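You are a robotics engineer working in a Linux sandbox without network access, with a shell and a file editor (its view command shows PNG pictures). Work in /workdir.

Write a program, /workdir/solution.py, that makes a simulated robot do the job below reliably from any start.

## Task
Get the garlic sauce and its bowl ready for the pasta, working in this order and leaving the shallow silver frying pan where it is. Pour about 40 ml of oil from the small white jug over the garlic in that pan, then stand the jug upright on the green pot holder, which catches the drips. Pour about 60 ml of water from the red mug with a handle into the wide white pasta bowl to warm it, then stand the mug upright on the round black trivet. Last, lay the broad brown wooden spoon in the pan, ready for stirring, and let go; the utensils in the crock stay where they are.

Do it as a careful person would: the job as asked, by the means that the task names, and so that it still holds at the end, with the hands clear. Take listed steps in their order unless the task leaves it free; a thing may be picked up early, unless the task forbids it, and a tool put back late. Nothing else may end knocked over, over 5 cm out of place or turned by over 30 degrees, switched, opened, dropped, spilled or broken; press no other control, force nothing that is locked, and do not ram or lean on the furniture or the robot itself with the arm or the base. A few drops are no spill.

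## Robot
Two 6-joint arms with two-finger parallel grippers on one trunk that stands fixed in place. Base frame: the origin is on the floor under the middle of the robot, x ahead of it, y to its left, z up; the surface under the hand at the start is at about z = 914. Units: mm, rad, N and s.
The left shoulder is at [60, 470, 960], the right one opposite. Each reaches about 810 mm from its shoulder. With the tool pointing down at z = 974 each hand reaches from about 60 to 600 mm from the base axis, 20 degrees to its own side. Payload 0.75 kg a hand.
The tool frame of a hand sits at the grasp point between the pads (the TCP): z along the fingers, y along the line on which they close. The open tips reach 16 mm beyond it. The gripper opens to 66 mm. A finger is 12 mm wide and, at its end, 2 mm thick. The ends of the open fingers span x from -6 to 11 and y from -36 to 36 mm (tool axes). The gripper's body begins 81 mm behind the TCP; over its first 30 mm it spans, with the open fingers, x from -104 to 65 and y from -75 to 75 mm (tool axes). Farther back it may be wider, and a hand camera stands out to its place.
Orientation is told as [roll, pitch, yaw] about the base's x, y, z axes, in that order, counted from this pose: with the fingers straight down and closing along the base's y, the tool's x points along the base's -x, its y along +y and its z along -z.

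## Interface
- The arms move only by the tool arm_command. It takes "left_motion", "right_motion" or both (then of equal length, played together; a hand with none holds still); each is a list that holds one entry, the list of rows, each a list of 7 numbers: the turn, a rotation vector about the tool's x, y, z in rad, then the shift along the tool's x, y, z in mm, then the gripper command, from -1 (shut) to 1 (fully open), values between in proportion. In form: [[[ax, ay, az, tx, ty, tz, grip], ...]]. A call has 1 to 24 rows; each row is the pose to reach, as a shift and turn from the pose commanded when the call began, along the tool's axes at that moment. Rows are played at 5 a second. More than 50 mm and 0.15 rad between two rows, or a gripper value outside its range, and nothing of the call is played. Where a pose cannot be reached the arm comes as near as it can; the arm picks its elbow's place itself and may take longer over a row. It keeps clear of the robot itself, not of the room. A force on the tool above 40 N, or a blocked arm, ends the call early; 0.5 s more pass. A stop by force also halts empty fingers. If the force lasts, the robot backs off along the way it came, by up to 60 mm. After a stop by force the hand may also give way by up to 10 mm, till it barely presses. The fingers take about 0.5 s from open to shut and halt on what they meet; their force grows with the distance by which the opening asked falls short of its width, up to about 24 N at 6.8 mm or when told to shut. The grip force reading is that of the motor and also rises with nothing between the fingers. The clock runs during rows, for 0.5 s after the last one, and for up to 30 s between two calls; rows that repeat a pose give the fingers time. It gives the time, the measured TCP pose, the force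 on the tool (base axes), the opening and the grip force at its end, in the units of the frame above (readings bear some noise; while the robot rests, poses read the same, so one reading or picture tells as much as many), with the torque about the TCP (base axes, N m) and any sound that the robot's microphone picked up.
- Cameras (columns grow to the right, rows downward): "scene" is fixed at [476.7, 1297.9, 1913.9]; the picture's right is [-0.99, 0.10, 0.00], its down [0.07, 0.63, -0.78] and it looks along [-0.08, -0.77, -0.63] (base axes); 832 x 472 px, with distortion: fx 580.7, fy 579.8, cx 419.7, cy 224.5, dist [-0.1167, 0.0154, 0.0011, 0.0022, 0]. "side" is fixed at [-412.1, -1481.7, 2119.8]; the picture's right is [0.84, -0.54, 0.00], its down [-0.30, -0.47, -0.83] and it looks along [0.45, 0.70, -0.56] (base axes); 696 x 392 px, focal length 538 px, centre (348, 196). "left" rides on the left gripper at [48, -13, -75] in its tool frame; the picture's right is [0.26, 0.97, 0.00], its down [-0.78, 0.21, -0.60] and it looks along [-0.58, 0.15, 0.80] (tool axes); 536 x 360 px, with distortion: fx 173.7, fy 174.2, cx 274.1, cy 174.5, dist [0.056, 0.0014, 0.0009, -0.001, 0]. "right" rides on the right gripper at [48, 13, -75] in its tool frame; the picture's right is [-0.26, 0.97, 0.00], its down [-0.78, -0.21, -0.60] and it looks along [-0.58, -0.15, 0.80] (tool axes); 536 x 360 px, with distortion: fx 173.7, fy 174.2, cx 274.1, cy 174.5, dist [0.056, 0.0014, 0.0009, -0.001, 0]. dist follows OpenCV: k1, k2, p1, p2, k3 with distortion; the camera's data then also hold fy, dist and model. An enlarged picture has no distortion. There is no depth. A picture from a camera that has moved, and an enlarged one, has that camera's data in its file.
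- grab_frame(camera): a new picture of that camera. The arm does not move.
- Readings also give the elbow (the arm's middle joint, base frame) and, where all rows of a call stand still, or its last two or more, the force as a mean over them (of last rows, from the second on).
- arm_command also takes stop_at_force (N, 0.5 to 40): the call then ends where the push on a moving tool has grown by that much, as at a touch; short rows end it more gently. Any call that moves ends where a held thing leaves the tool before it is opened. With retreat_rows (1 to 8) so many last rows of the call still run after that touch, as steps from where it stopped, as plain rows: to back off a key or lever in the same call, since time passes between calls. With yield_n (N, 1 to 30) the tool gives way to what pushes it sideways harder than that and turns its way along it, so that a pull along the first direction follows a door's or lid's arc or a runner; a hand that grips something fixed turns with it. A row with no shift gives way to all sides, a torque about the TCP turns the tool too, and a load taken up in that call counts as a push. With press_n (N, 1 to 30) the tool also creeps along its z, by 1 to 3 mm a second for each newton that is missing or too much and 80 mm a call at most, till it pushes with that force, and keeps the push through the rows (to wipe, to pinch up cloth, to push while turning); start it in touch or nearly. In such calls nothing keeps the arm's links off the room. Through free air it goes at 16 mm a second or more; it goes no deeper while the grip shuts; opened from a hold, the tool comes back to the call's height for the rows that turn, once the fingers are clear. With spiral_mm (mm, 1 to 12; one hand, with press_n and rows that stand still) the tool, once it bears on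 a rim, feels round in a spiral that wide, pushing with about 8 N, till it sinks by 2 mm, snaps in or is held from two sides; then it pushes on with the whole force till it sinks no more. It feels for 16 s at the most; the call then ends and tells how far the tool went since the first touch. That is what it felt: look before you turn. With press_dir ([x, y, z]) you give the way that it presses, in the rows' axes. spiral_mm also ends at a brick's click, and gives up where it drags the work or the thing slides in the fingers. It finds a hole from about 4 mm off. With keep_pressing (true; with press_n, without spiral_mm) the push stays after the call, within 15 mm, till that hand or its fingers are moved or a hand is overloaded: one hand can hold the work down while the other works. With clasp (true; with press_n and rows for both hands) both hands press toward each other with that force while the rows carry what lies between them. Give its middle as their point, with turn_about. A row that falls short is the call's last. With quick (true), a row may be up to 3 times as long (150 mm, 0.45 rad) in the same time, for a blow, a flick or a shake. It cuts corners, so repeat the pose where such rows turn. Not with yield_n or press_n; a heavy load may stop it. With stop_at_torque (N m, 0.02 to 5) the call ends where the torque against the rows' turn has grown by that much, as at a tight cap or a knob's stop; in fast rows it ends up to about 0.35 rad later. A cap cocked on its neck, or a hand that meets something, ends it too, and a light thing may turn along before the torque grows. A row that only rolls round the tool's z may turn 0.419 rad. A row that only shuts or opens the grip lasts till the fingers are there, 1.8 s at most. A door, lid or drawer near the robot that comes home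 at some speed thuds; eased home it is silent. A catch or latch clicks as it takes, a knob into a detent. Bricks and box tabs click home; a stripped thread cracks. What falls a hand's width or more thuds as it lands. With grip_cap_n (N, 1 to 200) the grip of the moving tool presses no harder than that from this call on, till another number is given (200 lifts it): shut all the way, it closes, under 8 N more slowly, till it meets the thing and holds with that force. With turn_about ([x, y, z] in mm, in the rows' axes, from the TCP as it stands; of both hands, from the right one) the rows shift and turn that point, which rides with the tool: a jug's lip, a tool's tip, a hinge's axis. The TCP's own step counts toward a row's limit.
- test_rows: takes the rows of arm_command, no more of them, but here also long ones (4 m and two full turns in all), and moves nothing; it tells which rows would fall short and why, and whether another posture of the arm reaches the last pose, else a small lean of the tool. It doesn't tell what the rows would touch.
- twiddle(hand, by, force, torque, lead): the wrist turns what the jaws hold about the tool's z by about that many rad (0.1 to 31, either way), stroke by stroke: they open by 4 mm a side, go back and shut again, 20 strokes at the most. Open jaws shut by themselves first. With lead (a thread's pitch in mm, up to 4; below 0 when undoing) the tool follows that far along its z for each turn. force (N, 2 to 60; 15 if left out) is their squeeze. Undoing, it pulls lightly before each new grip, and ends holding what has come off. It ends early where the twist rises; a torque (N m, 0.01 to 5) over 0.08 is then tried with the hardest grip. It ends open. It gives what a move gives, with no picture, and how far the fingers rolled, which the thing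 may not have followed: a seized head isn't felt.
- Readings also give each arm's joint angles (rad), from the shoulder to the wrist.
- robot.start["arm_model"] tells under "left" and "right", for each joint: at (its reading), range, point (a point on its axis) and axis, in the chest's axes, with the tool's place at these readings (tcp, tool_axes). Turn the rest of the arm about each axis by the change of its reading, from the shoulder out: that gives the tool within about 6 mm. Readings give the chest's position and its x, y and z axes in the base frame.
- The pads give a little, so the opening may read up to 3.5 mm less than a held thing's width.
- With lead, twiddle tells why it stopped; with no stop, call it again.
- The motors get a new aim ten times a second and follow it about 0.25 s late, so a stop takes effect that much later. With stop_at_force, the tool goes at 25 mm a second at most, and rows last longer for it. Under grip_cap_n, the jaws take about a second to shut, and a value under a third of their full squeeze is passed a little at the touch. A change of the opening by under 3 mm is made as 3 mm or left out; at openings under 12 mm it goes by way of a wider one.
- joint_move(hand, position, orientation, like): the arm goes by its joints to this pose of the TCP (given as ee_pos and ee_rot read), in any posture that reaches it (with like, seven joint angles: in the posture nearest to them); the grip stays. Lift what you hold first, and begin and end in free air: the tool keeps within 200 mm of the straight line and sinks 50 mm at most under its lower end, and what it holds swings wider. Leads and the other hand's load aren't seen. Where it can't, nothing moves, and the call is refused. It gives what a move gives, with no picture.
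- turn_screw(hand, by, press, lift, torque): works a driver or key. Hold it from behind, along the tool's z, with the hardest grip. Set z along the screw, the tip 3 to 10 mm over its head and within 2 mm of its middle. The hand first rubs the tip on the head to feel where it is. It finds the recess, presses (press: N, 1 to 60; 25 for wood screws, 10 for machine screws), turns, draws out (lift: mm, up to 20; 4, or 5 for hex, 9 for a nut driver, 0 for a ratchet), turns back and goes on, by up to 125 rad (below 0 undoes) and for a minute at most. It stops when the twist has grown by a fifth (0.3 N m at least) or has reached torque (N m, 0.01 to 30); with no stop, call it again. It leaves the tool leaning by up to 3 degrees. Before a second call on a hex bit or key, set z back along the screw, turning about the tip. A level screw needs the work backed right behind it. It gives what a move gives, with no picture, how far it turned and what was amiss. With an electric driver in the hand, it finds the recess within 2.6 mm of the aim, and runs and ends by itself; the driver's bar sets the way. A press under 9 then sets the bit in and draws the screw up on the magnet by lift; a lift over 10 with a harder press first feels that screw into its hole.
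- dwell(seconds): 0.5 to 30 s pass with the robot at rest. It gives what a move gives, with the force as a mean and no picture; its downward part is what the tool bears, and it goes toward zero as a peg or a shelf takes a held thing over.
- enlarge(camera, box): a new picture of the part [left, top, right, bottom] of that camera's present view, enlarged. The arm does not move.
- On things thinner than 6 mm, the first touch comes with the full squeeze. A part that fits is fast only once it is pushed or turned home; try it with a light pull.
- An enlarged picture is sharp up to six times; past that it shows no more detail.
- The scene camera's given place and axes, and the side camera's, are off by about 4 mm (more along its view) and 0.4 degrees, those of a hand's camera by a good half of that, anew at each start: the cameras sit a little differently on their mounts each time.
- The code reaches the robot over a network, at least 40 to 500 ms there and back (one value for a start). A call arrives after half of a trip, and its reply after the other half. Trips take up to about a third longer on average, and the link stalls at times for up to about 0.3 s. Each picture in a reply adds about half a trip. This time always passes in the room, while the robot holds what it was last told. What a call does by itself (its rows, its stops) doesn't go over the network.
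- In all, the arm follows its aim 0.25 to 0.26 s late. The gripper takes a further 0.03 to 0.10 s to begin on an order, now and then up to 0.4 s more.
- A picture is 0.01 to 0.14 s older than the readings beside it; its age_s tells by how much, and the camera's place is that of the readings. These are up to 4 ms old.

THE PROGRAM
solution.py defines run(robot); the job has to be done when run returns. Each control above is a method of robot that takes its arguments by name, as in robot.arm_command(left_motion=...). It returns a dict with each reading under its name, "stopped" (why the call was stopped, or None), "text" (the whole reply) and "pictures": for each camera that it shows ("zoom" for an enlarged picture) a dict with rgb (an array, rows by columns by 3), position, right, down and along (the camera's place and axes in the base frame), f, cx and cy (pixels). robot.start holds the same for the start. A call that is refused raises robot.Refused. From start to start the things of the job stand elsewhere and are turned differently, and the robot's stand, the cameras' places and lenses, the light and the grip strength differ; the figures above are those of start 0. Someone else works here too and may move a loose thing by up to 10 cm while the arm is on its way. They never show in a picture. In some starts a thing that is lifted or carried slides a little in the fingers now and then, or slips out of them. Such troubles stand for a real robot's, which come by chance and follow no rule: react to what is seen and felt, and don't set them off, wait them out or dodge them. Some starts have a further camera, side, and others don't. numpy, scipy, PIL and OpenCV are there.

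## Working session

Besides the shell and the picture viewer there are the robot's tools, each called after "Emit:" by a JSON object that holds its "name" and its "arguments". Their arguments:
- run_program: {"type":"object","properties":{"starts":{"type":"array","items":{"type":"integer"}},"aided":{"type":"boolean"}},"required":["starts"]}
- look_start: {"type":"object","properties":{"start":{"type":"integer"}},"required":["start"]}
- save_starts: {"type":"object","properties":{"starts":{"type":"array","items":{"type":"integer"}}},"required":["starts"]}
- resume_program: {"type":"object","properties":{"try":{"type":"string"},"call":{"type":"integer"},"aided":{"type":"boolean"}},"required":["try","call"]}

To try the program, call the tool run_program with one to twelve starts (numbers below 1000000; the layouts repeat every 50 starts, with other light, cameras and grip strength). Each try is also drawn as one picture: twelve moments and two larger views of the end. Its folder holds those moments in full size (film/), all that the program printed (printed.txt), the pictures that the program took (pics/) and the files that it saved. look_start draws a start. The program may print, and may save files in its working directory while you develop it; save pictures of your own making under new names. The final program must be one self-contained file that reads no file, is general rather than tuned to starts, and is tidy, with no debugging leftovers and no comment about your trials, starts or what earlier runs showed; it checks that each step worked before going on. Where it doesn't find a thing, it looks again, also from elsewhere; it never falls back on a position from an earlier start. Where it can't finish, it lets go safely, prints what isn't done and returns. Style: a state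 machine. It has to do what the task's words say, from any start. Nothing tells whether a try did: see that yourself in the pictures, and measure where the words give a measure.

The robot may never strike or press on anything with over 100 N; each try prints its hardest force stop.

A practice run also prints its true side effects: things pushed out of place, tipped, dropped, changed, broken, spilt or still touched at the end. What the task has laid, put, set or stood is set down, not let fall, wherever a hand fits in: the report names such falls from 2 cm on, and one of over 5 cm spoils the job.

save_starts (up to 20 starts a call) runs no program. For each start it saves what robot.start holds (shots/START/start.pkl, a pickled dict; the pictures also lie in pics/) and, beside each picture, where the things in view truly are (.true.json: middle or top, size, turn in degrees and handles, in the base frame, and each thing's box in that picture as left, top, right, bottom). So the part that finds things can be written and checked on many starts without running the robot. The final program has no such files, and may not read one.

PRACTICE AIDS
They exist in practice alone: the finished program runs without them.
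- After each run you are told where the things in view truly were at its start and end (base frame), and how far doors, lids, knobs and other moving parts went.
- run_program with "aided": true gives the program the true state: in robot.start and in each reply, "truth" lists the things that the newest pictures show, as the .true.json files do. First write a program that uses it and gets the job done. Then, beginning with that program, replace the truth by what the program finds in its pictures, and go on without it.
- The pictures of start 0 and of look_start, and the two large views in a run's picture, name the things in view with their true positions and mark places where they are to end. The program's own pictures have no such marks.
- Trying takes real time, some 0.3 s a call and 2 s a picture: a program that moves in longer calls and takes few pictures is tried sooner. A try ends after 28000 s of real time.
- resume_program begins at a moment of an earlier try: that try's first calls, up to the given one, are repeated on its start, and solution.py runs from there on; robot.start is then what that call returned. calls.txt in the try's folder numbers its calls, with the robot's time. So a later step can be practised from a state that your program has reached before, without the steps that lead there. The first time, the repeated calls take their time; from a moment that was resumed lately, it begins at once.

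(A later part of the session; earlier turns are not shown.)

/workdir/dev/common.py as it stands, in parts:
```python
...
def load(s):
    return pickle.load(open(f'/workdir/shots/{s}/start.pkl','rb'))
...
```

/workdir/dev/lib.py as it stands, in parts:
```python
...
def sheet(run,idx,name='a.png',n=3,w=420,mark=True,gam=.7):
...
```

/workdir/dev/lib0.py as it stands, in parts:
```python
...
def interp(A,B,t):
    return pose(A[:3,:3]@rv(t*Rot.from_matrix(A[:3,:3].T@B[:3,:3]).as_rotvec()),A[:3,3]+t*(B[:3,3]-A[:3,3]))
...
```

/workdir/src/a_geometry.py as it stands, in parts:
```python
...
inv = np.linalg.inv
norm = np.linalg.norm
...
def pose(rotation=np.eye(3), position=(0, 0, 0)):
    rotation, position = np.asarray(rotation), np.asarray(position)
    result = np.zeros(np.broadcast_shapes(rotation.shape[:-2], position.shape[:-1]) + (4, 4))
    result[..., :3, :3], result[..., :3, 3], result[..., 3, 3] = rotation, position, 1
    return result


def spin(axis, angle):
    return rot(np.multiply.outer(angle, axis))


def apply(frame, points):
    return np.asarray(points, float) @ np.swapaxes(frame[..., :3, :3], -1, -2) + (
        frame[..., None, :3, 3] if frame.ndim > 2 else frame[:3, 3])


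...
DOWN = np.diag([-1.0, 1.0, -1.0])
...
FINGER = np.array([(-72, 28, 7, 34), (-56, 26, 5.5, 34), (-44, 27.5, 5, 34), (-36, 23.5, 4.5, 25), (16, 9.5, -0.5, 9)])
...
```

```bash
cd /workdir; cat src/g_kitchen.py src/h_cook.py src/i_program.py
```

```text
# ---------------------------------------------------------------- the kitchen

class Kitchen:
    """Where the things are, and the fixed cameras that find them."""

    def __init__(self, link, arms):
        self.link, self.arms = link, arms
        self.cameras = [name for name in ("scene", "side") if name in link.robot.start["pictures"]]
        self.places, self.turns, self.stove = {}, {}, None

    def blocks(self, *left_out):
        things = [block for shape, place in self.places.items() if shape not in left_out for block in blocks_of(shape, place)]
        return np.array([TRUNK] + things + ([] if self.stove is None else blocks_at(BACKGROUND, self.stove)))

    def on_surface(self, spots):
        """The spots, each at the height of the counter or of the mat that lies there."""
        spots = spots * [1, 1, 0] + COUNTER * Z
        for mat in (HOLDER, TRIVET):
            if mat in self.places:
                spots[apart(pose(position=spots), self.places[mat]) < mat.reach, 2] = COUNTER + mat.floor
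        return spots

    def goals(self, thing, dish, side):
        """The poses in which the thing may be left on or in the dish; a vessel may stand a little nearer to the arm."""
        place = self.places[dish]
        if isinstance(thing, Utensil):
            return lying(thing, dish, place, np.array(self.blocks(thing, dish).tolist() + blocks_at(PAN_HANDLE, place)))
        steps = np.array([0, 18, 35])
        spots = apply(place, dish.floor * Z) + np.outer(steps, homeward(side, place[:3, 3]))
        return standing(thing, spots, steps / 15, self.blocks(thing))

    def rests(self, thing):
        """The poses on the free counter beside the stove, where both arms may reach a vessel."""
        spots = apply(self.stove, [(x, y, 0) for x in (-135, -80, -20, 40) for y in (200, 260)])
        gaps = np.min([apart(pose(position=spots), self.places[mat]) - 1.2 * mat.reach for mat in (HOLDER, TRIVET)], axis=0)
        spots = spots[(gaps > 42) & isinstance(thing, Vessel)]
        return standing(thing, spots, np.zeros(len(spots)), self.blocks(thing)) if len(spots) else Stands(np.zeros((0, 4, 4)), np.zeros(0))

    def picture(self, camera, box=None):
        """A picture from a fixed camera, set straight, with the arms and their loads masked out."""
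        picture = self.link.picture(camera, box)
        clouds = [cloud for arm in self.arms.values() for cloud in arm.clouds()]
        if camera not in self.turns:
            picture.cover(clouds)
            self.turns[camera] = fixed_camera_turn(picture)
        picture.pose = nudged(picture.pose, np.r_[self.turns[camera], 0, 0, 0])
        picture.cover(clouds)
        picture.closer = lambda points: self.picture(camera, box_around(picture, points, 4))
        return picture

    def views(self):
        return [self.picture(camera) for camera in self.cameras]

    @staticmethod
    def rate(shape, views, seed, reach):
        """How well each view shows the shape near the seed, and its pose there."""
        spots = grid_around(seed[:3, 3], reach, 2.5)
        scores, places = map(np.array, zip(*(best_place(view, shape.plain, spots, counter_colour(view)) for view in views)))
        return scores, pose(places[scores.argmax(), :3, :3], np.average(places[:, :3, 3], 0, scores ** 2 + 1e-9))

    def candidates(self, shape, views, spots):
        """Places where the shape may stand, the likeliest first: the score of each view, and the pose."""
        seeds = [item for view in views for item in likely_places(view, shape.plain, spots, counter_colour(view))]
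        found = []
        for _, seed in sorted(seeds, key=lambda item: -item[0])[:8]:
            if all(apart(seed, place) > 35 for _, place in found):
                found.append(self.rate(shape, views, seed, 25))
        return sorted(found, key=lambda item: -item[0].sum())

    def find_dish(self, dish, views, spots):
        scores, place = (self.candidates(dish, views, spots) or [(np.zeros(1), None)])[0]
        note("dish", dish.name, scores, place is not None and place[:3, 3])
        return place if scores.max() > 0.1 else None

    def find_vessel(self, vessel, views, spots):
        for _, guess in self.candidates(vessel, views, self.on_surface(spots))[:5]:
            fits = [recognise(view.closer(apply(guess, vessel.hull)), vessel, guess, 0.005, 12)
                    for view in views if view.shows(apply(guess, vessel.middle))]
            fit = max(fits, key=lambda fit: fit.support, default=Fit(guess, 0.0))
            note("examine", vessel.name, guess[:3, 3], fit.support, fit.pose[:3, 3], np.degrees(bearing(fit.pose[:3, 0])))
            if fit.support > 0.3:
                return upright(fit.pose, self.on_surface(fit.pose[None, :3, 3])[0, 2])
        return None

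    @staticmethod
    def find_utensil(utensil, views, spots):
        """Only the hand's camera, the first view, shows it well enough."""
        for guess in likely_lies(views[0], utensil, spots + 30 * Z):
            picture = views[0].closer(apply(guess, utensil.grown(25)))
            fit = fit_utensil(picture, utensil, guess, np.add.outer([0, np.pi], [0, -0.4, 0.4]).ravel(), 10)
            note("examine", utensil.name, guess[:3, 3], fit.support, fit.pose[:3, 3], fit.pose[:3, 2], picture=picture, shape=utensil, frame=fit.pose)
            if fit.support > 0.4:
                return fit.pose
        return None

    def find(self, shape, views, spots):
        """Note where the shape is, if it shows on or near one of the spots."""
        finder = {Vessel: self.find_vessel, Utensil: self.find_utensil}.get(type(shape), self.find_dish)
        place = finder(shape, views, spots)
        if place is not None:
            self.places[shape] = place
            if shape is PAN and self.stove is None:
                self.stove = place
        return place is not None

    def has_moved(self, shape, views):
        """Whether the thing shows clearly better somewhere near than where it was; if so, note its new place."""
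        old = self.places[shape]
        spots, there = grid_around(old[:3, 3], 120, 6), self.rate(shape, views, old, 12.5)[0].sum()
        for scores, place in self.candidates(shape, views, spots)[:1]:
            note("moved?", shape.name, there, scores, (place - old)[:2, 3])
            if apart(place, old) > 18 and scores.sum() > 1.3 * there + 0.05:
                return self.find(shape, views, spots) and apart(self.places[shape], old) > 18
        return False


# ---------------------------------------------------------------- skills

# Postures, as joint angles: out of the way, five views that set all joints differently, and views over the worktop.
PARK = np.array([-1.5, -0.6, 1.7, 0, 1.7, 0])
VIEWS = np.array([[0.1, -0.45, 1.55, 0, 1.4, 0], [0.75, -0.3, 1.35, 0.6, 1.75, 1.3], [0.65, -0.3, 1.35, -0.6, 1.75, -1.5],
                  [0.5, -0.45, 1.6, 0.1, 1.1, 2.9], [0.9, -0.25, 1.45, -0.3, 1.0, -2.6]])
LOOKOUTS = np.array([[waist, lift, 1.1 - lift, 0, 1.85, 0] for waist, lift in ((0.1, -0.3), (0.6, -0.3), (-0.4, -0.3), (1.0, -0.2), (0.25, 0))])
GAUGE_TILTS, POUR_TILTS = (0.3, 0.6, 0.9), (1.02, 1.47)
OPENING, LIFT = 33, 45


class Cook:
    """What the robot can do. Each skill raises Trouble if it does not work out."""

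    def __init__(self, robot):
        self.link = Link(robot)
        self.arms = {side: Arm(self.link, side) for side in SHOULDER}
        self.kitchen = Kitchen(self.link, self.arms)
        self.places = self.kitchen.places

    # with empty hands

    def calibrate(self, arm):
        arm.line_views.clear()
        for joints in VIEWS:
            arm.swing(joints)
            arm.sight_lines(arm.picture())
        arm.search_errors()
        arm.swing(PARK)

    def travel(self, arm, joints):
        """Swing to a posture, by way of high ones if the direct way is not free."""
        def high(posture):
            return np.r_[posture[0], -0.45, 1.45, posture[3], min(posture[4], 1.7), posture[5]]

        start, blocks = arm.joints, self.kitchen.blocks()
        if abs(joints - start).max() < 0.06:
            return
        for way in ([joints], [high(joints), joints], [high(start), joints], [high(start), high(joints), joints]):
            postures = np.concatenate([np.linspace(a, b, 30) for a, b in zip([start] + way, way)])
            free = arm_clearance(arm.side, postures, arm.tool_at(postures), blocks)
            if (free > np.minimum(35, np.where(np.arange(len(free)) < len(free) / 2, free[0], free[-1]) - 3)).all():
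                break
        for posture in way:
            arm.swing(posture)

    def back_off(self, arm):
        """Let go of whatever is between the fingers, and draw them out from among the things."""
        arm.load = None
        if 2 < arm.gap < OPENING - 3:
            arm.set_grip(OPENING, 5)
        for height in (70, 45):
            if arm.tool[2, 3] < COUNTER + 160 and arm.joints_for(hover(arm.tool, height))[1] > 0:
                return arm.go(hover(arm.tool, height), mm=8)

    def search(self, shape, side):
        """Look for a thing from one lookout after the other, with the hand's camera and the fixed ones."""
        arm = self.arms[side]
        for joints in LOOKOUTS:
            self.travel(arm, joints)
            views = [arm.overview()] + ([] if isinstance(shape, Utensil) else self.kitchen.views())
            if self.kitchen.find(shape, views, worktop(side)):
                return
        raise Trouble(f"the {shape.name} was not found")

    def look_at(self, arm, thing, doubt):
        """Measure a resting thing with the hand's camera; its pose as seen from this hand."""
        place, tool = self.places[thing], arm.tool
        picture = arm.picture(apply(place, thing.hull))
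        if isinstance(thing, Utensil):
            fit = fit_utensil(picture, thing, place, [0], doubt)
        elif doubt > 8:
            fit = recognise(picture, thing, place, 0.03, doubt)
        else:
            fit = fit_shape(picture, thing, place, np.diag([0.012, 0.012, 0.05, doubt, doubt, 0.7 * doubt]))
        note("look", thing.name, "support %.2f" % fit.support, "shift", difference(place, fit.pose) * [57, 57, 57, 1, 1, 1], picture=picture, shape=thing, frame=fit.pose)
        if fit.support < 0.3:
            del self.places[thing]
            raise Trouble(f"the {thing.name} is not where it was")
        if isinstance(thing, Vessel):
            arm.sight(picture, fit.pose, upright(fit.pose, place[2, 3]), [0.02, 0.02, 1, 50, 50, 3])
        seen = arm.tool @ inv(tool) @ fit.pose
        self.places[thing] = upright(seen, place[2, 3]) if isinstance(thing, Vessel) else seen
        return seen

    def approach(self, leg):
        planner, tool = leg.planner, self.places[leg.planner.thing] @ leg.grasp
        heights = [h for h in (130, 105, 80) if planner.margin(np.array([[hover(tool, h), hover(tool)]]))[0] > 0] + [55]
        self.travel(planner.arm, planner.arm.joints_for(hover(tool, heights[0] + 8))[0])
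        self.look_at(planner.arm, planner.thing, 12)

    def take(self, leg):
        """Steer the fingers to the grasp by sight, and shut them."""
        arm, thing = leg.planner.arm, leg.planner.thing
        seen = self.places[thing]
        arm.set_grip(OPENING)
        for height in (50, 0) if isinstance(thing, Vessel) else (50, 22, 0):
            for _ in range(4):
                arm.go(hover(seen @ leg.grasp, height), mm=12)
                arm.settle(hover(seen @ leg.grasp, height))
                seen = self.look_at(arm, thing, 4)
                miss = difference(arm.tool, hover(seen @ leg.grasp, height))
                note("miss", miss * [57, 57, 57, 1, 1, 1], self.link.readings[arm.side + "_contact_force"])
                if norm(miss[3:]) < 2.5 + height / 30 and norm(miss[:3]) < 0.035:
                    break
        if norm(miss[3:]) > 9:
            raise Trouble(f"the fingers did not get round the {thing.name}")
        arm.set_grip(0, 5)
        note("gap", arm.gap)
        if not thing.gaps[0] < arm.gap < thing.gaps[1]:
            raise Trouble(f"the fingers missed the {thing.name}")
        arm.load = Load(thing, inv(arm.tool) @ seen)

    # with a load

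    @staticmethod
    def holds(arm):
        return arm.load is not None and arm.gap > arm.load.thing.gaps[0] / 2

    def feel(self, arm):
        """Measure how the held thing lies in the fingers."""
        thing, frame, tool = arm.load.thing, arm.carried, arm.tool
        if not self.holds(arm):
            raise Trouble(f"the {thing.name} slipped out of the fingers")
        picture = arm.picture()
        fit = fit_in_hand(picture, thing, frame, tool)
        note("in hand", "support %.2f" % fit.support, difference(np.eye(4), inv(frame) @ fit.pose)[:3] * 57, "tip", apply(inv(fit.pose) @ tool, 7 * Z), "tilt %.1f gap %.1f" % (np.degrees(tilt_of(fit.pose)), arm.gap), picture=picture, shape=thing, frame=fit.pose)
        if fit.support > 0.2:
            arm.load = Load(thing, inv(tool) @ fit.pose)

    def lift(self, arm):
        """Lift the thing gently off its place, square to it, and see how it hangs."""
        up = arm.carried[:3, 2] * np.sign(arm.carried[2, 2])
        arm.go(shifted(arm.tool, LIFT * up), mm=5)
        self.feel(arm)

    def carry(self, planner, end):
        arm = planner.arm
        for care in planner.care - np.array([0, 0.3, 0.6]):
            frames = Planner(arm, planner.thing, planner.blocks, care).route(inv(arm.load.in_tool), level(planner.thing, arm.carried), end)
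            if frames is not None:
                arm.follow(frames @ inv(arm.load.in_tool))
                return self.feel(arm)
        raise Trouble(f"no way was found for the {planner.thing.name}")

    def tip(self, arm, pour, tilt, speed=0.07):
        """Tilt the held vessel along the pour's path, let it come to rest, and see how it hangs."""
        now = tilt_of(arm.carried)
        tilts = np.linspace(now, tilt, int(abs(tilt - now) / speed) + 2)[1:]
        arm.follow(tilted(arm.load.thing, pour, np.r_[tilts, [tilt] * 3]) @ inv(arm.load.in_tool))
        self.feel(arm)

    def gauge(self, arm, pour, expected, doubt):
        """Read the held vessel's filling at each of GAUGE_TILTS."""
        vessel, scores = arm.load.thing, {}
        for tilt in sorted(GAUGE_TILTS, reverse=bool(tilt_of(arm.carried) > GAUGE_TILTS[1])):
            self.tip(arm, pour, tilt)
            picture = arm.picture(apply(arm.carried, vessel.inner_wall(np.array([[20], [70]]), around(12)).reshape(-1, 3)))
            scores[tilt] = filling_scores(picture, vessel, arm.carried)
            note("gauge", tilt, VOLUMES[scores[tilt].argmax()], scores[tilt].max(), picture=picture, shape=vessel, frame=arm.carried)
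        return read_filling([scores[tilt] for tilt in GAUGE_TILTS], expected, doubt)

    def pour_down_to(self, arm, pour, capacity):
        """Tilt the vessel until it has this capacity left, or as near as the range allows; the capacity reached."""
        tilts = np.linspace(*POUR_TILTS, 60)
        capacities = np.array([arm.load.thing.capacity(pour.lip, tilt) for tilt in tilts])
        tilt = np.interp(-capacity, -capacities, tilts)
        self.tip(arm, pour, tilts[0])
        self.tip(arm, pour, tilt - 0.04, 0.025)
        self.tip(arm, pour, tilt, 0.025)
        self.link.move("dwell", seconds=3)
        note("PEAK", np.degrees(tilt), np.degrees(tilt_of(arm.carried)))
        self.tip(arm, pour, tilts[0])
        return np.interp(tilt, tilts, capacities)

    def lower(self, arm, frame, deepest=25):
        """Lower the held thing until it rests, which should be in this pose. The soft arm then lags behind its aim."""
        tool = frame @ inv(arm.load.in_tool)
        arm.go(shifted(tool, 10 * Z), mm=5)
        for depth in np.arange(-7, deepest, 3):
            before = arm.tool[2, 3]
            arm.follow([shifted(tool, -depth * Z)] * 2)
            height = arm.tool[2, 3] - tool[2, 3]
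            note("lower", depth, (arm.tool - tool)[:3, 3], self.link.readings[arm.side + "_contact_force"])
            if height + depth > 3.5 + max(height, 0) / 2 and before - arm.tool[2, 3] < 1.5:
                return arm.follow([arm.tool] * 2)
        raise Trouble(f"nothing was felt under the {arm.load.thing.name}")

    def set_down(self, arm, frame):
        thing = arm.load.thing
        self.lower(arm, frame)
        self.feel(arm)
        if norm(np.cross(arm.carried[:3, 2], frame[:3, 2])) > (0.15 if isinstance(thing, Vessel) else 0.5):
            raise Trouble(f"the {thing.name} does not rest level")
        self.places[thing] = upright(arm.carried, frame[2, 3]) if isinstance(thing, Vessel) else arm.carried
        self.back_off(arm)


def level(thing, frame):
    return upright(frame) if isinstance(thing, Vessel) else frame


# ---------------------------------------------------------------- the state machine

class State(Enum):
    CALIBRATE = auto()
    SURVEY = auto()
    PLAN = auto()
    APPROACH = auto()
    TAKE = auto()
    CARRY = auto()
    GAUGE = auto()
    POUR = auto()
    PLACE = auto()
    RECOVER = auto()
    GIVE_UP = auto()
    END = auto()


@dataclass
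class Dose:
    """A pour, and what is known of it so far. Volumes are those that the gauge reads."""
    liquid: str
    target: Dish
    amount: float
    usual: float                # the filling to expect
    clings: float               # what stays in the vessel beyond its capacity
    full: np.ndarray = None     # the readings before the first round
    capacity: float = None      # that of a round whose outcome is still to be read
    poured: float = 0.0
    rounds: int = 0

    @property
    def done(self):
        return self.poured > self.amount - 3 and self.capacity is None or self.rounds > 4

    def read(self, readings):
        """Take in what the gauge shows. Where it shows nothing, the reckoning stands."""
        seen = readings[np.isfinite(readings)]
        if self.full is None:
            self.full = np.nan_to_num(readings, nan=np.median(seen) if len(seen) else self.usual)
        elif len(seen):
            self.poured = np.nanmedian(self.full - readings)
            if self.capacity is not None:
                self.clings = np.clip(self.full.mean() - self.poured - self.capacity, -10, 30)
        self.capacity = None


@dataclass
class Job:
    """What is to be done with one thing, and the arm on its side."""
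    thing: object
    side: str
    goal: Dish
    dose: Dose = None

    @property
    def pours(self):
        return self.dose is not None and not self.dose.done


class Program:
    PATIENCE = 10    # troubles and changes of plan, for each job

    def __init__(self, robot):
        self.cook = Cook(robot)
        self.arms, self.kitchen, self.places = self.cook.arms, self.cook.kitchen, self.cook.places
        self.jobs = [Job(JUG, "left", HOLDER, Dose("oil", PAN, 40, usual=102, clings=13)),
                     Job(MUG, "left", TRIVET, Dose("water", BOWL, 60, usual=117, clings=13)),
                     Job(SPOON, "right", PAN)]
        self.job, self.leg, self.calibrated, self.setbacks = self.jobs[0], None, set(), Counter()

    def run(self):
        state = State.CALIBRATE
        while state is not State.END:
            note("STATE", state.name, self.job.thing.name)
            try:
                state = getattr(self, state.name.lower())()
            except (Trouble, self.cook.link.robot.Refused) as trouble:
                print(f"{state.name}: {trouble}")
                state = self.again(State.RECOVER)
        for job in self.jobs:
            if job.dose and job.dose.poured < 0.8 * job.dose.amount:
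                print(f"Not done: {job.dose.poured:.0f} of {job.dose.amount} ml of {job.dose.liquid} are in the {job.dose.target.name}.")
            if not self.is_on_goal(job):
                print(f"Not done: the {job.thing.name} is not known to rest on the {job.goal.name}.")

    def again(self, state):
        self.setbacks[self.job.thing] += 1
        return state if self.setbacks[self.job.thing] <= self.PATIENCE else State.GIVE_UP

    @property
    def arm(self):
        """The arm of the present leg."""
        return self.leg.planner.arm if self.leg else self.arms[self.job.side]

    def is_on_goal(self, job):
        if job.thing not in self.places or job.goal not in self.places or self.arm.load and self.arm.load.thing is job.thing:
            return False
        place, goal = self.places[job.thing], self.places[job.goal]
        if isinstance(job.thing, Vessel):
            return apart(place, goal) < 55
        blade = place @ pose(position=110 * X)
        return apart(blade, goal) < 90 and blade[2, 3] < COUNTER + job.goal.height

    def has_moved(self, dish):
        return self.kitchen.has_moved(dish, self.kitchen.views() + [self.arm.overview()])

    # the states

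    def calibrate(self):
        """Learn each arm's errors while the other is parked."""
        self.arms["right"].swing(PARK)
        for side, arm in self.arms.items():
            if side not in self.calibrated:
                self.cook.calibrate(arm)
                self.calibrated.add(side)
        return State.SURVEY

    def survey(self):
        """With the arms out of the way, see where the things are, and take up the first job that is open."""
        self.park()
        views = self.kitchen.views()
        for shape in (PAN, BOWL, TRIVET, HOLDER, MUG, JUG):
            side = "right" if shape is PAN else "left"
            if shape in self.places:
                self.kitchen.has_moved(shape, views)
            elif not self.kitchen.find(shape, views, worktop(side)):
                self.cook.search(shape, side)
                self.park()
        open_jobs = [job for job in self.jobs if job.pours or not self.is_on_goal(job)]
        if not open_jobs:
            return State.END
        self.job, self.leg = open_jobs[0], None
        if self.job.thing not in self.places:
            self.cook.search(self.job.thing, self.job.side)
        return State.SURVEY if self.is_on_goal(self.job) and not self.job.pours else State.PLAN

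    def plan(self):
        """Choose the next leg. Narrower margins and changes of grasp are for when nothing else will do."""
        job, load = self.job, self.arm.load
        blocks, start = self.kitchen.blocks(job.thing), level(job.thing, self.arm.carried) if load else self.places[job.thing]
        arms = sorted(self.arms.values(), key=lambda arm: arm is not self.arm)
        goals, rests = self.kitchen.goals(job.thing, job.goal, job.side), self.kitchen.rests(job.thing)
        pouring = (job.dose.target, self.places[job.dose.target], POUR_TILTS) if job.pours else None
        least, best = np.inf, None
        for care, regrasps in ((1, 0), (0.5, 0), (0, 0), (1, 1), (0.5, 1), (0, 1), (-0.5, 0), (-0.5, 1)):
            penalty = (3 if load else 6) * (1 - care)
            if penalty + 7 * regrasps + 4 < least and (len(rests.frames) or not regrasps):
                planners = [Planner(arm, job.thing, blocks, care) for arm in arms[:1 + regrasps]]
                cost, leg = next_leg(planners, start, goals, Stands(*(part[:len(part) * regrasps] for part in rests)), pouring,
                                     inv(load.in_tool) if load else None)
                note("plan", care, regrasps, cost, describe(leg))
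                if cost + penalty < least:
                    least, best = cost + penalty, leg
        if best is None:
            raise Trouble(f"no way was found for the {job.thing.name}")
        if best.planner.arm is not self.arm:
            self.park()
        self.leg = best
        return State.CARRY if load else State.APPROACH

    def approach(self):
        planned = self.places[self.job.thing]
        self.cook.approach(self.leg)
        change = difference(planned, self.places[self.job.thing])
        return State.TAKE if norm(change[:3]) < 0.15 and norm(change[3:]) < 18 else self.again(State.PLAN)

    def take(self):
        self.cook.take(self.leg)
        self.cook.lift(self.arm)
        return State.PLAN

    def carry(self):
        """Carry the thing to where it pours or is set down, and make sure that its destination is still there."""
        job, leg = self.job, self.leg
        self.cook.carry(leg.planner, tilted(job.thing, leg.pour, 0.0) if leg.pour else shifted(leg.place, LIFT * Z))
        if self.has_moved(job.dose.target if leg.pour else job.goal):
            return self.again(State.PLAN)
        return State.GAUGE if leg.pour else State.PLACE

    def gauge(self):
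        dose = self.job.dose
        expected = dose.usual if dose.full is None else dose.full.mean() - dose.poured
        readings = self.cook.gauge(self.arm, self.leg.pour, expected, 30 if dose.capacity is None else 10)
        dose.read(readings)
        note("DOSE", readings, dose.poured, dose.clings)
        if not dose.done:
            return State.POUR
        self.cook.tip(self.arm, self.leg.pour, 0.0)
        return State.PLAN

    def pour(self):
        """One round of pouring. The first aims a little short, since too much can't be taken back."""
        dose = self.job.dose
        if self.has_moved(dose.target):
            self.cook.tip(self.arm, self.leg.pour, 0.0)
            return self.again(State.PLAN)
        rest = dose.full.mean() - dose.amount + (0 if dose.rounds else 8)
        dose.rounds += 1
        dose.capacity = self.cook.pour_down_to(self.arm, self.leg.pour, rest - dose.clings)
        dose.poured = dose.full.mean() - dose.capacity - dose.clings
        return State.GAUGE

    def place(self):
        self.cook.set_down(self.arm, self.leg.place)
        self.cook.look_at(self.arm, self.job.thing, 12)
        return State.SURVEY if self.is_on_goal(self.job) else self.again(State.SURVEY)

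    def recover(self):
        """Get back to a state from which to plan anew: the thing level in the hand, or the hands empty and clear."""
        if len(self.calibrated) < len(self.arms):
            return State.CALIBRATE
        if self.cook.holds(self.arm):
            self.steady()
            return State.PLAN
        if self.arm.load:
            self.places.pop(self.job.thing, None)
        self.cook.back_off(self.arm)
        return State.SURVEY

    def give_up(self):
        """Put back what is still in the hand, or else set it down where it is, and clear the hands."""
        arm, place = self.arm, self.places.get(self.job.thing)
        if self.cook.holds(arm):
            with suppress(Trouble):
                self.steady()
                self.cook.carry(self.leg.planner, shifted(place, LIFT * Z))
            with suppress(Trouble):
                self.cook.lower(arm, shifted(level(self.job.thing, arm.carried), -15 * Z), arm.carried[2, 3] - COUNTER)
        with suppress(Trouble):
            self.cook.back_off(arm)
            self.park()
        return State.END

    # shared steps

    def park(self):
        for arm in self.arms.values():
            self.cook.travel(arm, PARK)

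    def steady(self):
        """Bring the held thing level and clear of what is under it."""
        self.cook.feel(self.arm)
        if self.leg.pour and tilt_of(self.arm.carried) > 0.2 and self.job.dose.rounds + (self.arm.carried[2, 3] > COUNTER + 55):
            self.cook.tip(self.arm, self.leg.pour, 0.0)
        elif self.arm.carried[2, 3] < COUNTER + (40 if isinstance(self.job.thing, Vessel) else 75):
            self.cook.lift(self.arm)


def run(robot):
    Program(robot).run()
```

```bash
cd /workdir; cat dev/hook.py dev/mk.sh dev/e16.py dev/lib.py dev/none.py; cat dev/t30.py
```

```text
# ---- development hook
import pickle as _pk, time as _time
np.set_printoptions(precision=2,suppress=True,linewidth=170)
LOG=[]; STATE={'tag':'','truth':None,'arms':{}}
_pic0=Link.picture; _move0=Link.move
def _pic(self,camera,box=None):
    reply = self.robot.grab_frame(camera=camera) if box is None else self.robot.enlarge(camera=camera, box=box)
    d=dict(reply["pictures"][camera if box is None else "zoom"]); p=Picture(d)
    d['rgb']=cv2.imencode('.png',d['rgb'])[1]
    LOG.append(dict(tag=STATE['tag'],camera=camera,zoom=box is not None,pic=d,truth=reply.get('truth'),read={k:v for k,v in self.readings.items() if k not in('pictures','truth','text')},errors={s:a.errors.copy() for s,a in STATE['arms'].items()},mount={s:a.mount for s,a in STATE['arms'].items()}))
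    p.index=len(LOG)-1
    return p
Link.picture=_pic
_init0=Arm.__init__
def _init(self,link,side): _init0(self,link,side); STATE['arms'][side]=self
Arm.__init__=_init
def dump(): _pk.dump(LOG,open('log.pkl','wb'))
def truth_of(link): 
    return {t['name']:t for t in link.robot.dwell(seconds=.5)['truth']}
def axis_of(t,off):
    a=np.radians(t['yaw']); return pose(spin(Z,a),[*(np.array(t['centre'][:2])-off*np.array([np.cos(a),np.sin(a)])),t['foot_top_z'][0]])

NOTES=[]
_NF=open('notes.txt','w',buffering=1)
def note(*a,picture=None,shape=None,frame=None,**kw):
    print('%3d %4.0f'%(len(MOVES),_time.process_time()),*[np.round(x,3) if isinstance(x,float) else x for x in a],'' if picture is None else '#%d'%picture.index,file=_NF)
    if picture is not None: LOG[picture.index].update(pose=picture.pose.copy(),shape=getattr(shape,'name',None),frame=frame,note=a[0],**kw)
MOVES=[]
def _move(self,control,**arguments):
    r=_move0(self,control,**arguments)
    MOVES.append(dict(control=control,args=arguments,tag=STATE['tag'],npic=len(LOG),read={k:v for k,v in self.readings.items() if k not in('pictures','truth','text')},truth=self.readings.get('truth'),load={s:a.load and (a.load[0].name,a.load[1]) for s,a in STATE['arms'].items()},before={s:a.command for s,a in STATE['arms'].items()}))
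    return r
Link.move=_move
def dump(): _pk.dump(LOG,open('log.pkl','wb')); _pk.dump(MOVES,open('moves.pkl','wb'))
def describe(p):
    if p is None: return None
    G=p.grasp; v=p.planner.thing; txt='%5s '%p.planner.arm.side
    if v is SPOON: return txt+'axis %s cam %.0f place %s yaw %.0f'%(G[:3,2],apply(G,p.planner.arm.mount[:3,3])[0],p.place[:3,3],np.degrees(bearing(p.place[:3,0])))
    txt+='az %4.0f lean %.2f sight %.1f'%(np.degrees(bearing(G[:3,3])),np.arccos(-G[2,2]),lips_for(v,G,p.planner.arm.mount[:3,3])[1].min(initial=9))
    if p.pour: txt+=' lip %4.0f head %4.0f spot %s rise %.0f pull %3.0f'%(np.degrees(wrap(p.pour.lip-bearing(G[:3,3]))),np.degrees(p.pour.heading),p.pour.spot.round(),p.pour.rise,norm(p.pour.pull))
    return txt+' place %s'%p.place[:3,3].round()
run2=run
def run(robot):
    try: run2(robot)
    except Exception:
        import traceback; traceback.print_exc(limit=-2,file=__import__('sys').stdout)
    dump()
#!/bin/sh
cd /workdir; cat src/[a-y]_*.py dev/hook.py dev/$1 > solution.py; python3 dev/chk.py solution.py
def run2(robot):
    p=Program(robot); p.jobs=p.jobs[2:]; p.job=p.jobs[0]; p.run()
import sys,glob,pickle,time
sys.path.insert(0,'/workdir/dev')
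for _f in sorted(glob.glob('/workdir/src/[a-y]_*.py')): exec(compile(open(_f).read(),_f,'exec'))
from common import *
np.set_printoptions(precision=2,suppress=True,linewidth=170)
def axis_of(t,off):
    a=np.radians(t['yaw']); return pose(spin(Z,a),[*(np.array(t['centre'][:2])-off*np.array([np.cos(a),np.sin(a)])),t['foot_top_z'][0]])
def tpose(T,v): return axis_of(T['milk jug'],17) if v is JUG else axis_of(T['mug'],19)
def dots(pic,P,col=(0,255,255),k=1,im=None,gam=.7):
    if im is None: im=cv2.resize((255*(pic.rgb/255.)**gam).astype(np.uint8),None,fx=k,fy=k,interpolation=cv2.INTER_CUBIC)
    for u in pic.project(P):
        if np.abs(u).max()<5000: cv2.circle(im,tuple(np.round(((u+.5)*k-.5)*8).astype(int)),7,col,-1,cv2.LINE_AA,3)
    return im
def show(pic,shape,T,**kw): return dots(pic,visible_outline(pic,shape,T).points,**kw)
def runlog(pat):
    d=sorted(glob.glob('/workdir/runs/'+pat))[-1]; L=pickle.load(open(d+'/log.pkl','rb'))
    return L
def pic_of(l):
    d=dict(l['pic']); d['rgb']=cv2.imdecode(d['rgb'],1); return Picture(d)
def logtruth(L):
    T={}
    for l in L:
        for t in l['truth'] or []: T.setdefault(t['name'],t)
    return T
S10=[52,55,56,59,60,71,73,74,80,83]
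class FakeLink:
    def __init__(s,L): s.L=L; s.cur=None
    def set(s,l): s.cur=l; s.readings=dict(l['read'])
    def picture(s,camera,box=None): return pic_of(s.cur)
def fake_arm(L,side):
    link=FakeLink(L); l=[l for l in L if l['camera']==side and not l['zoom']][0]; link.set(l); d=dict(l['pic']); d['rgb']=cv2.imdecode(d['rgb'],1)
    link.readings['pictures']={side:d}; return Arm(link,side)
def tplaces(T):
    def at(n,yaw=0,d=(0,0,0)): return pose(spin(Z,yaw),[*T[n]['centre'][:2],914])@pose(position=d)
    return {JUG:tpose(T,JUG),MUG:tpose(T,MUG),PAN:at('frying pan',0,(48,89,0)),BOWL:at('pasta bowl'),TRIVET:at('trivet'),HOLDER:at('pot holder',np.radians(T['pot holder']['yaw']),(0,-11,0))}
SH={s.name:s for s in (JUG,MUG,PAN,BOWL,TRIVET,HOLDER,SPOON)}
def lpic(l):
    p=pic_of(l)
    if 'pose' in l:
        p.pose=l['pose']
        if l['camera'] in SHOULDER:
            c=l['camera']; mount=l['mount'][c]; r=l['read']; rp=pose(Rotation.from_euler("xyz",r[c+'_ee_rot']).as_matrix()@DOWN,r[c+'_ee_pos'])
            tool=p.pose@inv(pic_of(l).pose)@rp; p.tool=tool
            p.hidden=lambda q: behind_fingers(apply(inv(tool),q),mount[:3,3],r[c+'_finger_gap'])
    return p
def sheet(run,idx,name='a.png',n=3,w=420,mark=True,gam=.7):
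    L=runlog(run) if isinstance(run,str) else run; ims=[]
    for i in idx:
        l=L[i]; p=lpic(l); k=w/max(p.size)
        im=cv2.resize((255*(p.rgb/255.)**gam).astype(np.uint8),None,fx=k,fy=k,interpolation=cv2.INTER_AREA)
        if mark and l.get('shape') in SH: im=show(p,SH[l['shape']],l['frame'],k=k,im=im)
        ims.append(label(im,i))
    save(name,grid(ims,n))

from lib import *
L=runlog('030_start3'); ims=[]
F0=pose(spin(Y,-np.radians(21))@spin(Z,np.pi/2),[588,-494,943])
pics=[lpic(L[i]) for i in (14,17,26)]
for p in pics:
    f=fit_shape(p,SPOON,F0,np.diag([.01,.01,.01,4,4,4])).pose; p.pose=F0@inv(f)@p.pose
k=3.2; gy,gx=np.meshgrid(np.arange(-540,-400,1/k),np.arange(625,545,-1/k))
for z in (922,926,930,934,938,942,946,950,954):
    G=np.stack([gx,gy,0*gx+z],-1)
    im=np.dstack([p.sample((255*(p.rgb.mean(2)/255.)**.6).astype(np.uint8),p.project(G)) for p in pics])
    for x in range(560,621,20): cv2.line(im,(0,int((625-x)*k)),(12,int((625-x)*k)),(255,255,0),2)
    for y in range(-534,-400,20): cv2.line(im,(int((y+540)*k),245),(int((y+540)*k),256),(255,255,0) if y!=-494 else (255,0,0),2)
    ims.append(label(im,z))
save('a.png',grid(ims,3))
print(truth(3).get('stock pot'))
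```

View /workdir/start0/pics/000_side.png

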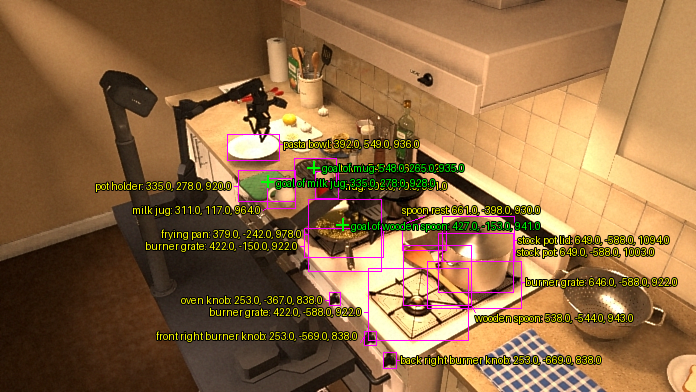

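```bash
cd /workdir; ls runs/031_start3 runs/032_start3; cut -c1-200 runs/031_start3/notes.txt | head -50; cat dev/e17.py; python3 -c "
import json
d=json.load(open('shots/3/pics/000_side.true.json')) if __import__('os').path.exists('shots/3/pics/000_side.true.json') else json.load(open('shots/3/pics/000_scene.true.json'))
for t in (d if isinstance(d,list) else d.get('things',d)): 
    if 'spoon' in str(t) or 'pot' in str(t.get('name')): print(t)
"
```

```text
runs/031_start3:
calls.txt
film
film.png
log.pkl
moves.pkl
notes.txt
pics
printed.txt
solution.py

runs/032_start3:
calls.txt
film
film.png
log.pkl
moves.pkl
notes.txt
pics
printed.txt
solution.py
  0    0 STATE CALIBRATE spoon 
 17    4 STATE SURVEY spoon 
 17    6 dish pan [0.19 0.34] [ 474.4  -108.77  914.  ] 
 17    7 dish bowl [0.42 0.62] [405.9  605.02 914.  ] 
 17    8 dish trivet [0.39 0.29] [610.   330.19 914.  ] 
 17    9 dish pot holder [0.37 0.34] [396.1  328.18 914.  ] 
 17   12 examine mug [551.99 172.28 914.  ] 0.494 [552.12 176.12 915.79] -178.679 
 17   15 examine jug [374.02 159.03 914.  ] 0.497 [373.02 155.38 913.72] -165.624 
 19   16 examine spoon [ 566. -492.  944.] 0.639 [ 576.99 -497.68  948.8 ] [-0.35  0.04  0.93] #17
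 19   16 STATE PLAN spoon 
 19   16 plan 1 0 inf None 
 19   16 plan 0.5 0 inf None 
 19   17 plan 0 0 4.333 right axis [-0.43 -0.27 -0.86] cam 85 place [ 495.11 -186.06  971.34] yaw 105 
 19   17 STATE APPROACH spoon 
 20   17 look spoon support 0.55 shift [ 2.12 -1.45  2.44  5.1   6.8  -3.17] #18
 20   17 STATE TAKE spoon 
 23   17 look spoon support 0.50 shift [ 0.04 -0.11  0.    0.56  0.72 -1.49] #19
 23   17 miss [-0.04  0.02 -0.19  1.44  0.99 -1.06] [15.5, 5.5, -1.2] 
 25   17 look spoon support 0.51 shift [-0.25 -0.12 -0.04  1.26 -0.44 -0.98] #20
 25   17 miss [-0.37 -0.19  0.14  0.91 -0.34  0.34] [-0.1, -1.0, -5.0] 
 29   18 look spoon support 0.44 shift [-0.48  0.59  0.89 -0.71 -1.11 -1.76] #21
 29   18 miss [-0.1   0.91  0.7  -2.58 -0.76 -4.18] [6.5, 1.8, 13.2] 
 33   18 look spoon support 0.40 shift [-0.03  0.48  0.24 -0.91 -0.62  0.28] #22
 33   18 miss [-0.02  1.15  0.14 -2.58 -1.41 -3.53] [16.8, 4.4, 12.7] 
 37   18 look spoon support 0.42 shift [-0.09 -0.05 -0.12 -0.39  0.   -0.33] #23
 37   18 miss [-0.2   0.42 -0.21 -1.93 -0.77 -3.84] [8.1, 5.0, 15.5] 
 41   18 look spoon support 0.40 shift [-0.06  0.14  0.33 -0.14 -0.95 -0.06] #24
 41   18 miss [ 0.2   0.69 -0.08 -1.75 -1.61 -3.73] [7.2, 0.4, 12.3] 
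 42   18 gap 22.2 
 43   19 in hand support 0.20 [ 1.21 -8.55  2.88] tip [ 8.55 -3.33  1.25] tilt 20.9 gap 7.8 #25
 43   19 STATE PLAN spoon 
 43   19 plan 1 0 inf None 
 43   19 plan 0.5 0 inf None 
 43   19 plan 0 0 inf None 
 43   19 plan -0.5 0 inf None 
 43   19 STATE RECOVER spoon 
 43   19 in hand support 0.13 [0.43 9.3  1.92] tip [ 8.41 -3.43  2.16] tilt 19.4 gap 7.8 #26
 44   19 in hand support 0.26 [ -1.01 -13.43  -6.28] tip [ 8.52 -2.62 -5.35] tilt 29.6 gap 7.8 #27
 44   19 STATE PLAN spoon 
 44   19 plan 1 0 inf None 
 44   19 plan 0.5 0 inf None 
 44   19 plan 0 0 inf None 
 44   19 plan -0.5 0 inf None 
 44   19 STATE RECOVER spoon 
 44   20 in hand support 0.22 [  5.11 -32.51   8.93] tip [ 8.73 -2.74 -2.19] tilt 55.3 gap 7.8 #28
 44   20 STATE PLAN spoon 
 44   20 plan 1 0 inf None 
 44   20 plan 0.5 0 inf None 
 44   20 plan 0 0 inf None 
 44   20 plan -0.5 0 inf None 
def run2(robot):
    c=Cook(robot); c.arms['right'].swing(PARK); a=c.arms['left']; c.calibrate(a); v=c.kitchen.views()[0]
    for op,turn in ((33,np.pi/2),(66,np.pi/2),(33,0)):
        T=pose(spin(Z,turn-.1)@spin(X if turn==0 else Y,.68 if turn==0 else -.68)@DOWN,[440,560,1130]) if 0 else pose(spin(Z,-.1)@spin(X,.66)@spin(Z,turn)@DOWN,[440,560,1120])
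        c.travel(a,a.joints_for(T)[0]); a.set_grip(op)
        p=v.closer(apply(a.tool,[[x,y,z] for x in (-110,110) for y in(-90,90) for z in (20,-190)])); note('hand',picture=p,frame=a.tool)
{'name': 'pot holder', 'centre': [410.0, 330.0, 920.0], 'size': [182.0, 201.0, 12.0], 'yaw': -90.0, 'tilt': 0, 'foot_top_z': [914.0, 926.0], 'box': [321, 223, 405, 282]}
{'name': 'wooden spoon', 'centre': [588.0, -494.0, 943.0], 'size': [305.0, 72.0, 10.0], 'yaw': -90.0, 'tilt': 21, 'foot_top_z': [922.0, 963.0], 'box': [220, 102, 243, 138]}
{'name': 'stock pot lid', 'centre': [699.0, -538.0, 1094.0], 'size': [220.0, 220.0, 59.0], 'yaw': 0.0, 'tilt': 0, 'foot_top_z': [1064.0, 1124.0], 'handles': [[699.0, -538.0, 1118.0]], 'box': [154, 71, 218, 101]}
{'name': 'stock pot', 'centre': [699.0, -538.0, 1003.0], 'size': [278.0, 218.0, 137.0], 'yaw': 0.0, 'tilt': 0, 'foot_top_z': [934.0, 1071.0], 'handles': [[834.0, -538.0, 1041.0], [564.0, -538.0, 1041.0]], 'box': [147, 84, 228, 135]}
```

```bash
cd /workdir; export OMP_NUM_THREADS=1; cat > dev/t31.py <<'E'
from lib import *
sheet('031_start3',[17,19,21,24,25,27],n=3,w=520)
E
cd dev; python3 t31.py
```

```text
(no output)
```

View /workdir/viz/a.png

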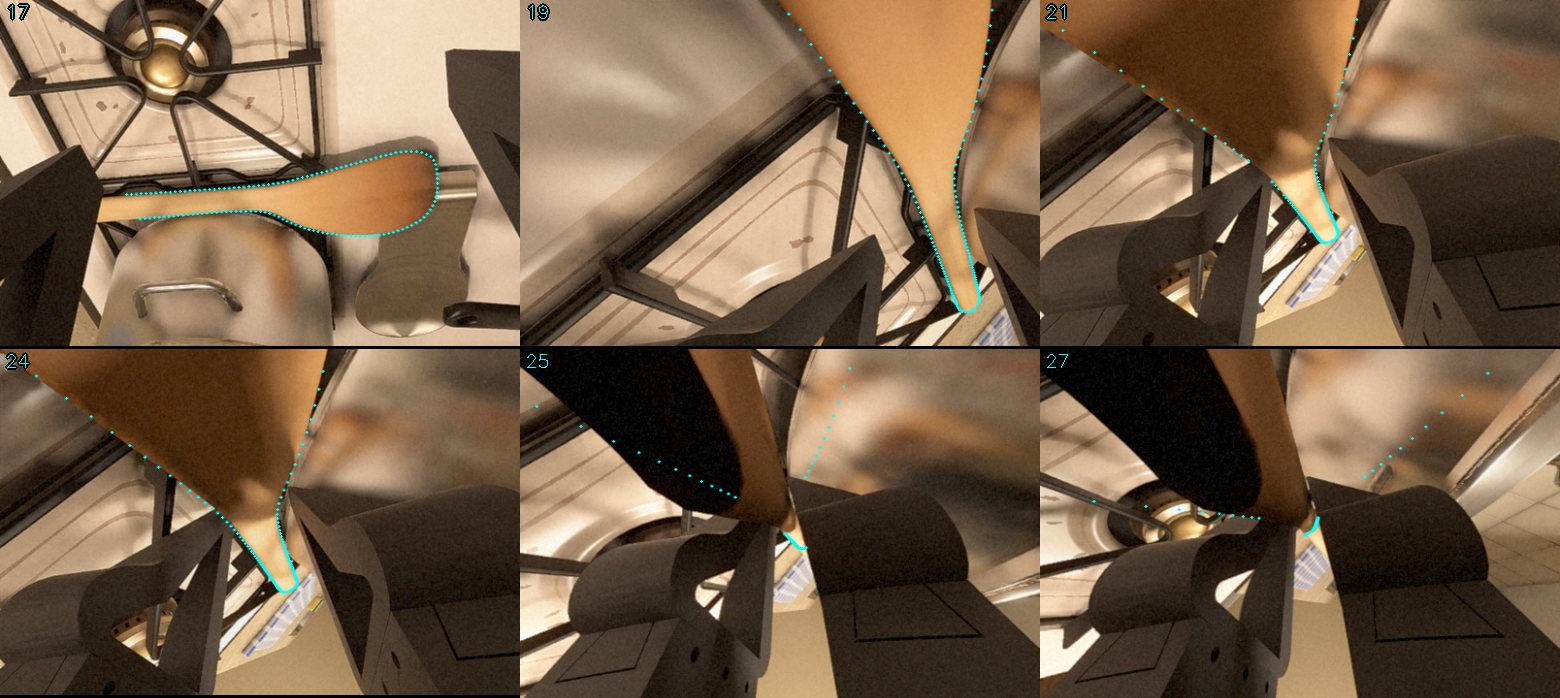

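```bash
cd /workdir; export OMP_NUM_THREADS=1; cat > dev/t32.py <<'E'
from lib import *
# exact clearance of rail box and fingers from the pot, for candidate pinches
F0=pose(spin(Y,-np.radians(21))@spin(Z,np.pi/2),[588,-494,943])
rail=np.array(list(product(np.linspace(-28,28,5),np.linspace(-75,75,7),(-81,-96,-111))))
def fingers(op): return np.array([(x*w,s*(op/2+y),z) for z in np.linspace(-72,16,23) for w,y in [(np.interp(z,FINGER[:,0],FINGER[:,1])-3.5,np.interp(z,FINGER[:,0],FINGER[:,3])-7)] for x in (-1,0,1) for s in (1,-1)])
for st,cy in ((0,0),(8,-.5),(14,-1),(20,-2.5),(28,-4.5),(36,-6)):
  for across in (0,.07,.15):
    row=[]
    for along in (.45,.55,.65,.75):
      best=None
      for sa,sl in product((1,-1),(1,-1)):
        for flip in (0,np.pi):
          g=pose(spin(X,sa*across)@spin(Y,sl*along)@DOWN@spin(Z,flip),[st,cy,0])@pose(position=-6*Z)
          T=F0@g
          if T[1,2]<0 and g[1,2]<=1e-9 and T[1,0]>0: best=T
      T=best
      d=lambda P:(norm(P[:,:2]-[699,-538],axis=1)-109).min()
      cam=apply(inv(F0)@T,[70,13,-78])[2]
      row.append('%5.1f %5.1f z%5.1f c%3.0f'%(d(apply(T,rail)),d(apply(T,fingers(30))),apply(T,fingers(30))[:,2].min(),cam))
    print(st,across,' | '.join(row))
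E
cd dev; python3 t32.py
```

```text
0 0 -16.3 -10.0 z926.1 c 45 | -11.0  -9.9 z926.0 c 35 |  -5.6  -9.7 z926.1 c 25 |  -0.2  -9.5 z926.3 c 14
0 0.07  -9.9 -10.0 z925.3 c 46 |  -5.1  -9.8 z925.2 c 36 |  -0.2  -9.5 z925.3 c 25 |   4.8  -9.3 z925.5 c 15
0 0.15  -2.3  -9.8 z924.5 c 47 |   2.1  -9.6 z924.5 c 37 |   6.5  -9.2 z924.5 c 26 |  10.9  -9.3 z924.7 c 16
8 0 -11.5  -7.4 z926.2 c 45 |  -5.8  -7.3 z926.2 c 35 |   0.0  -7.2 z926.3 c 25 |   5.8  -7.0 z926.4 c 14
8 0.07  -5.5  -7.4 z925.5 c 46 |  -0.2  -7.2 z925.4 c 36 |   5.1  -7.0 z925.5 c 25 |  10.4  -6.7 z925.7 c 15
8 0.15   1.8  -7.2 z924.7 c 47 |   6.6  -7.0 z924.6 c 37 |  11.4  -6.7 z924.7 c 26 |  16.2  -6.4 z924.9 c 16
14 0  -7.8  -5.2 z926.4 c 45 |  -1.8  -5.2 z926.4 c 35 |   4.3  -5.0 z926.4 c 25 |  10.3  -4.9 z926.6 c 14
14 0.07  -2.0  -5.2 z925.6 c 46 |   3.6  -5.0 z925.6 c 36 |   9.2  -4.9 z925.7 c 25 |  14.8  -4.6 z925.8 c 15
14 0.15   5.1  -5.0 z924.9 c 47 |  10.2  -4.8 z924.8 c 37 |  15.3  -4.6 z924.9 c 26 |  20.3  -4.3 z925.0 c 16
20 0  -4.5  -3.5 z927.0 c 45 |   1.9  -3.5 z926.9 c 35 |   8.2  -3.4 z927.0 c 25 |  14.4  -3.2 z927.2 c 14
20 0.07   1.0  -3.4 z926.2 c 46 |   7.0  -3.4 z926.1 c 36 |  12.9  -3.2 z926.2 c 25 |  18.7  -3.0 z926.4 c 15
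20 0.15   7.8  -3.3 z925.4 c 47 |  13.3  -3.2 z925.4 c 37 |  18.7  -3.0 z925.4 c 26 |  24.0  -2.7 z925.6 c 16
28 0   0.3  -0.7 z927.7 c 45 |   7.1  -0.7 z927.6 c 35 |  13.7  -0.7 z927.7 c 25 |  20.2  -0.6 z927.9 c 14
28 0.07   5.5  -0.6 z926.9 c 46 |  11.8  -0.6 z926.9 c 36 |  18.1  -0.5 z926.9 c 25 |  24.1  -0.4 z927.1 c 15
28 0.15  11.9  -0.5 z926.1 c 47 |  17.7  -0.4 z926.1 c 37 |  23.5  -0.3 z926.1 c 26 |  29.1  -0.0 z926.3 c 16
36 0   5.8   3.0 z928.2 c 45 |  12.8   2.9 z928.2 c 35 |  19.7   2.9 z928.2 c 25 |  26.4   3.0 z928.4 c 14
36 0.07  10.6   3.0 z927.4 c 46 |  17.3   3.0 z927.4 c 36 |  23.8   3.1 z927.5 c 25 |  30.1   3.2 z927.6 c 15
36 0.15  16.6   3.2 z926.7 c 47 |  22.9   3.2 z926.6 c 37 |  28.9   3.3 z926.7 c 26 |  34.8   3.5 z926.8 c 16
```

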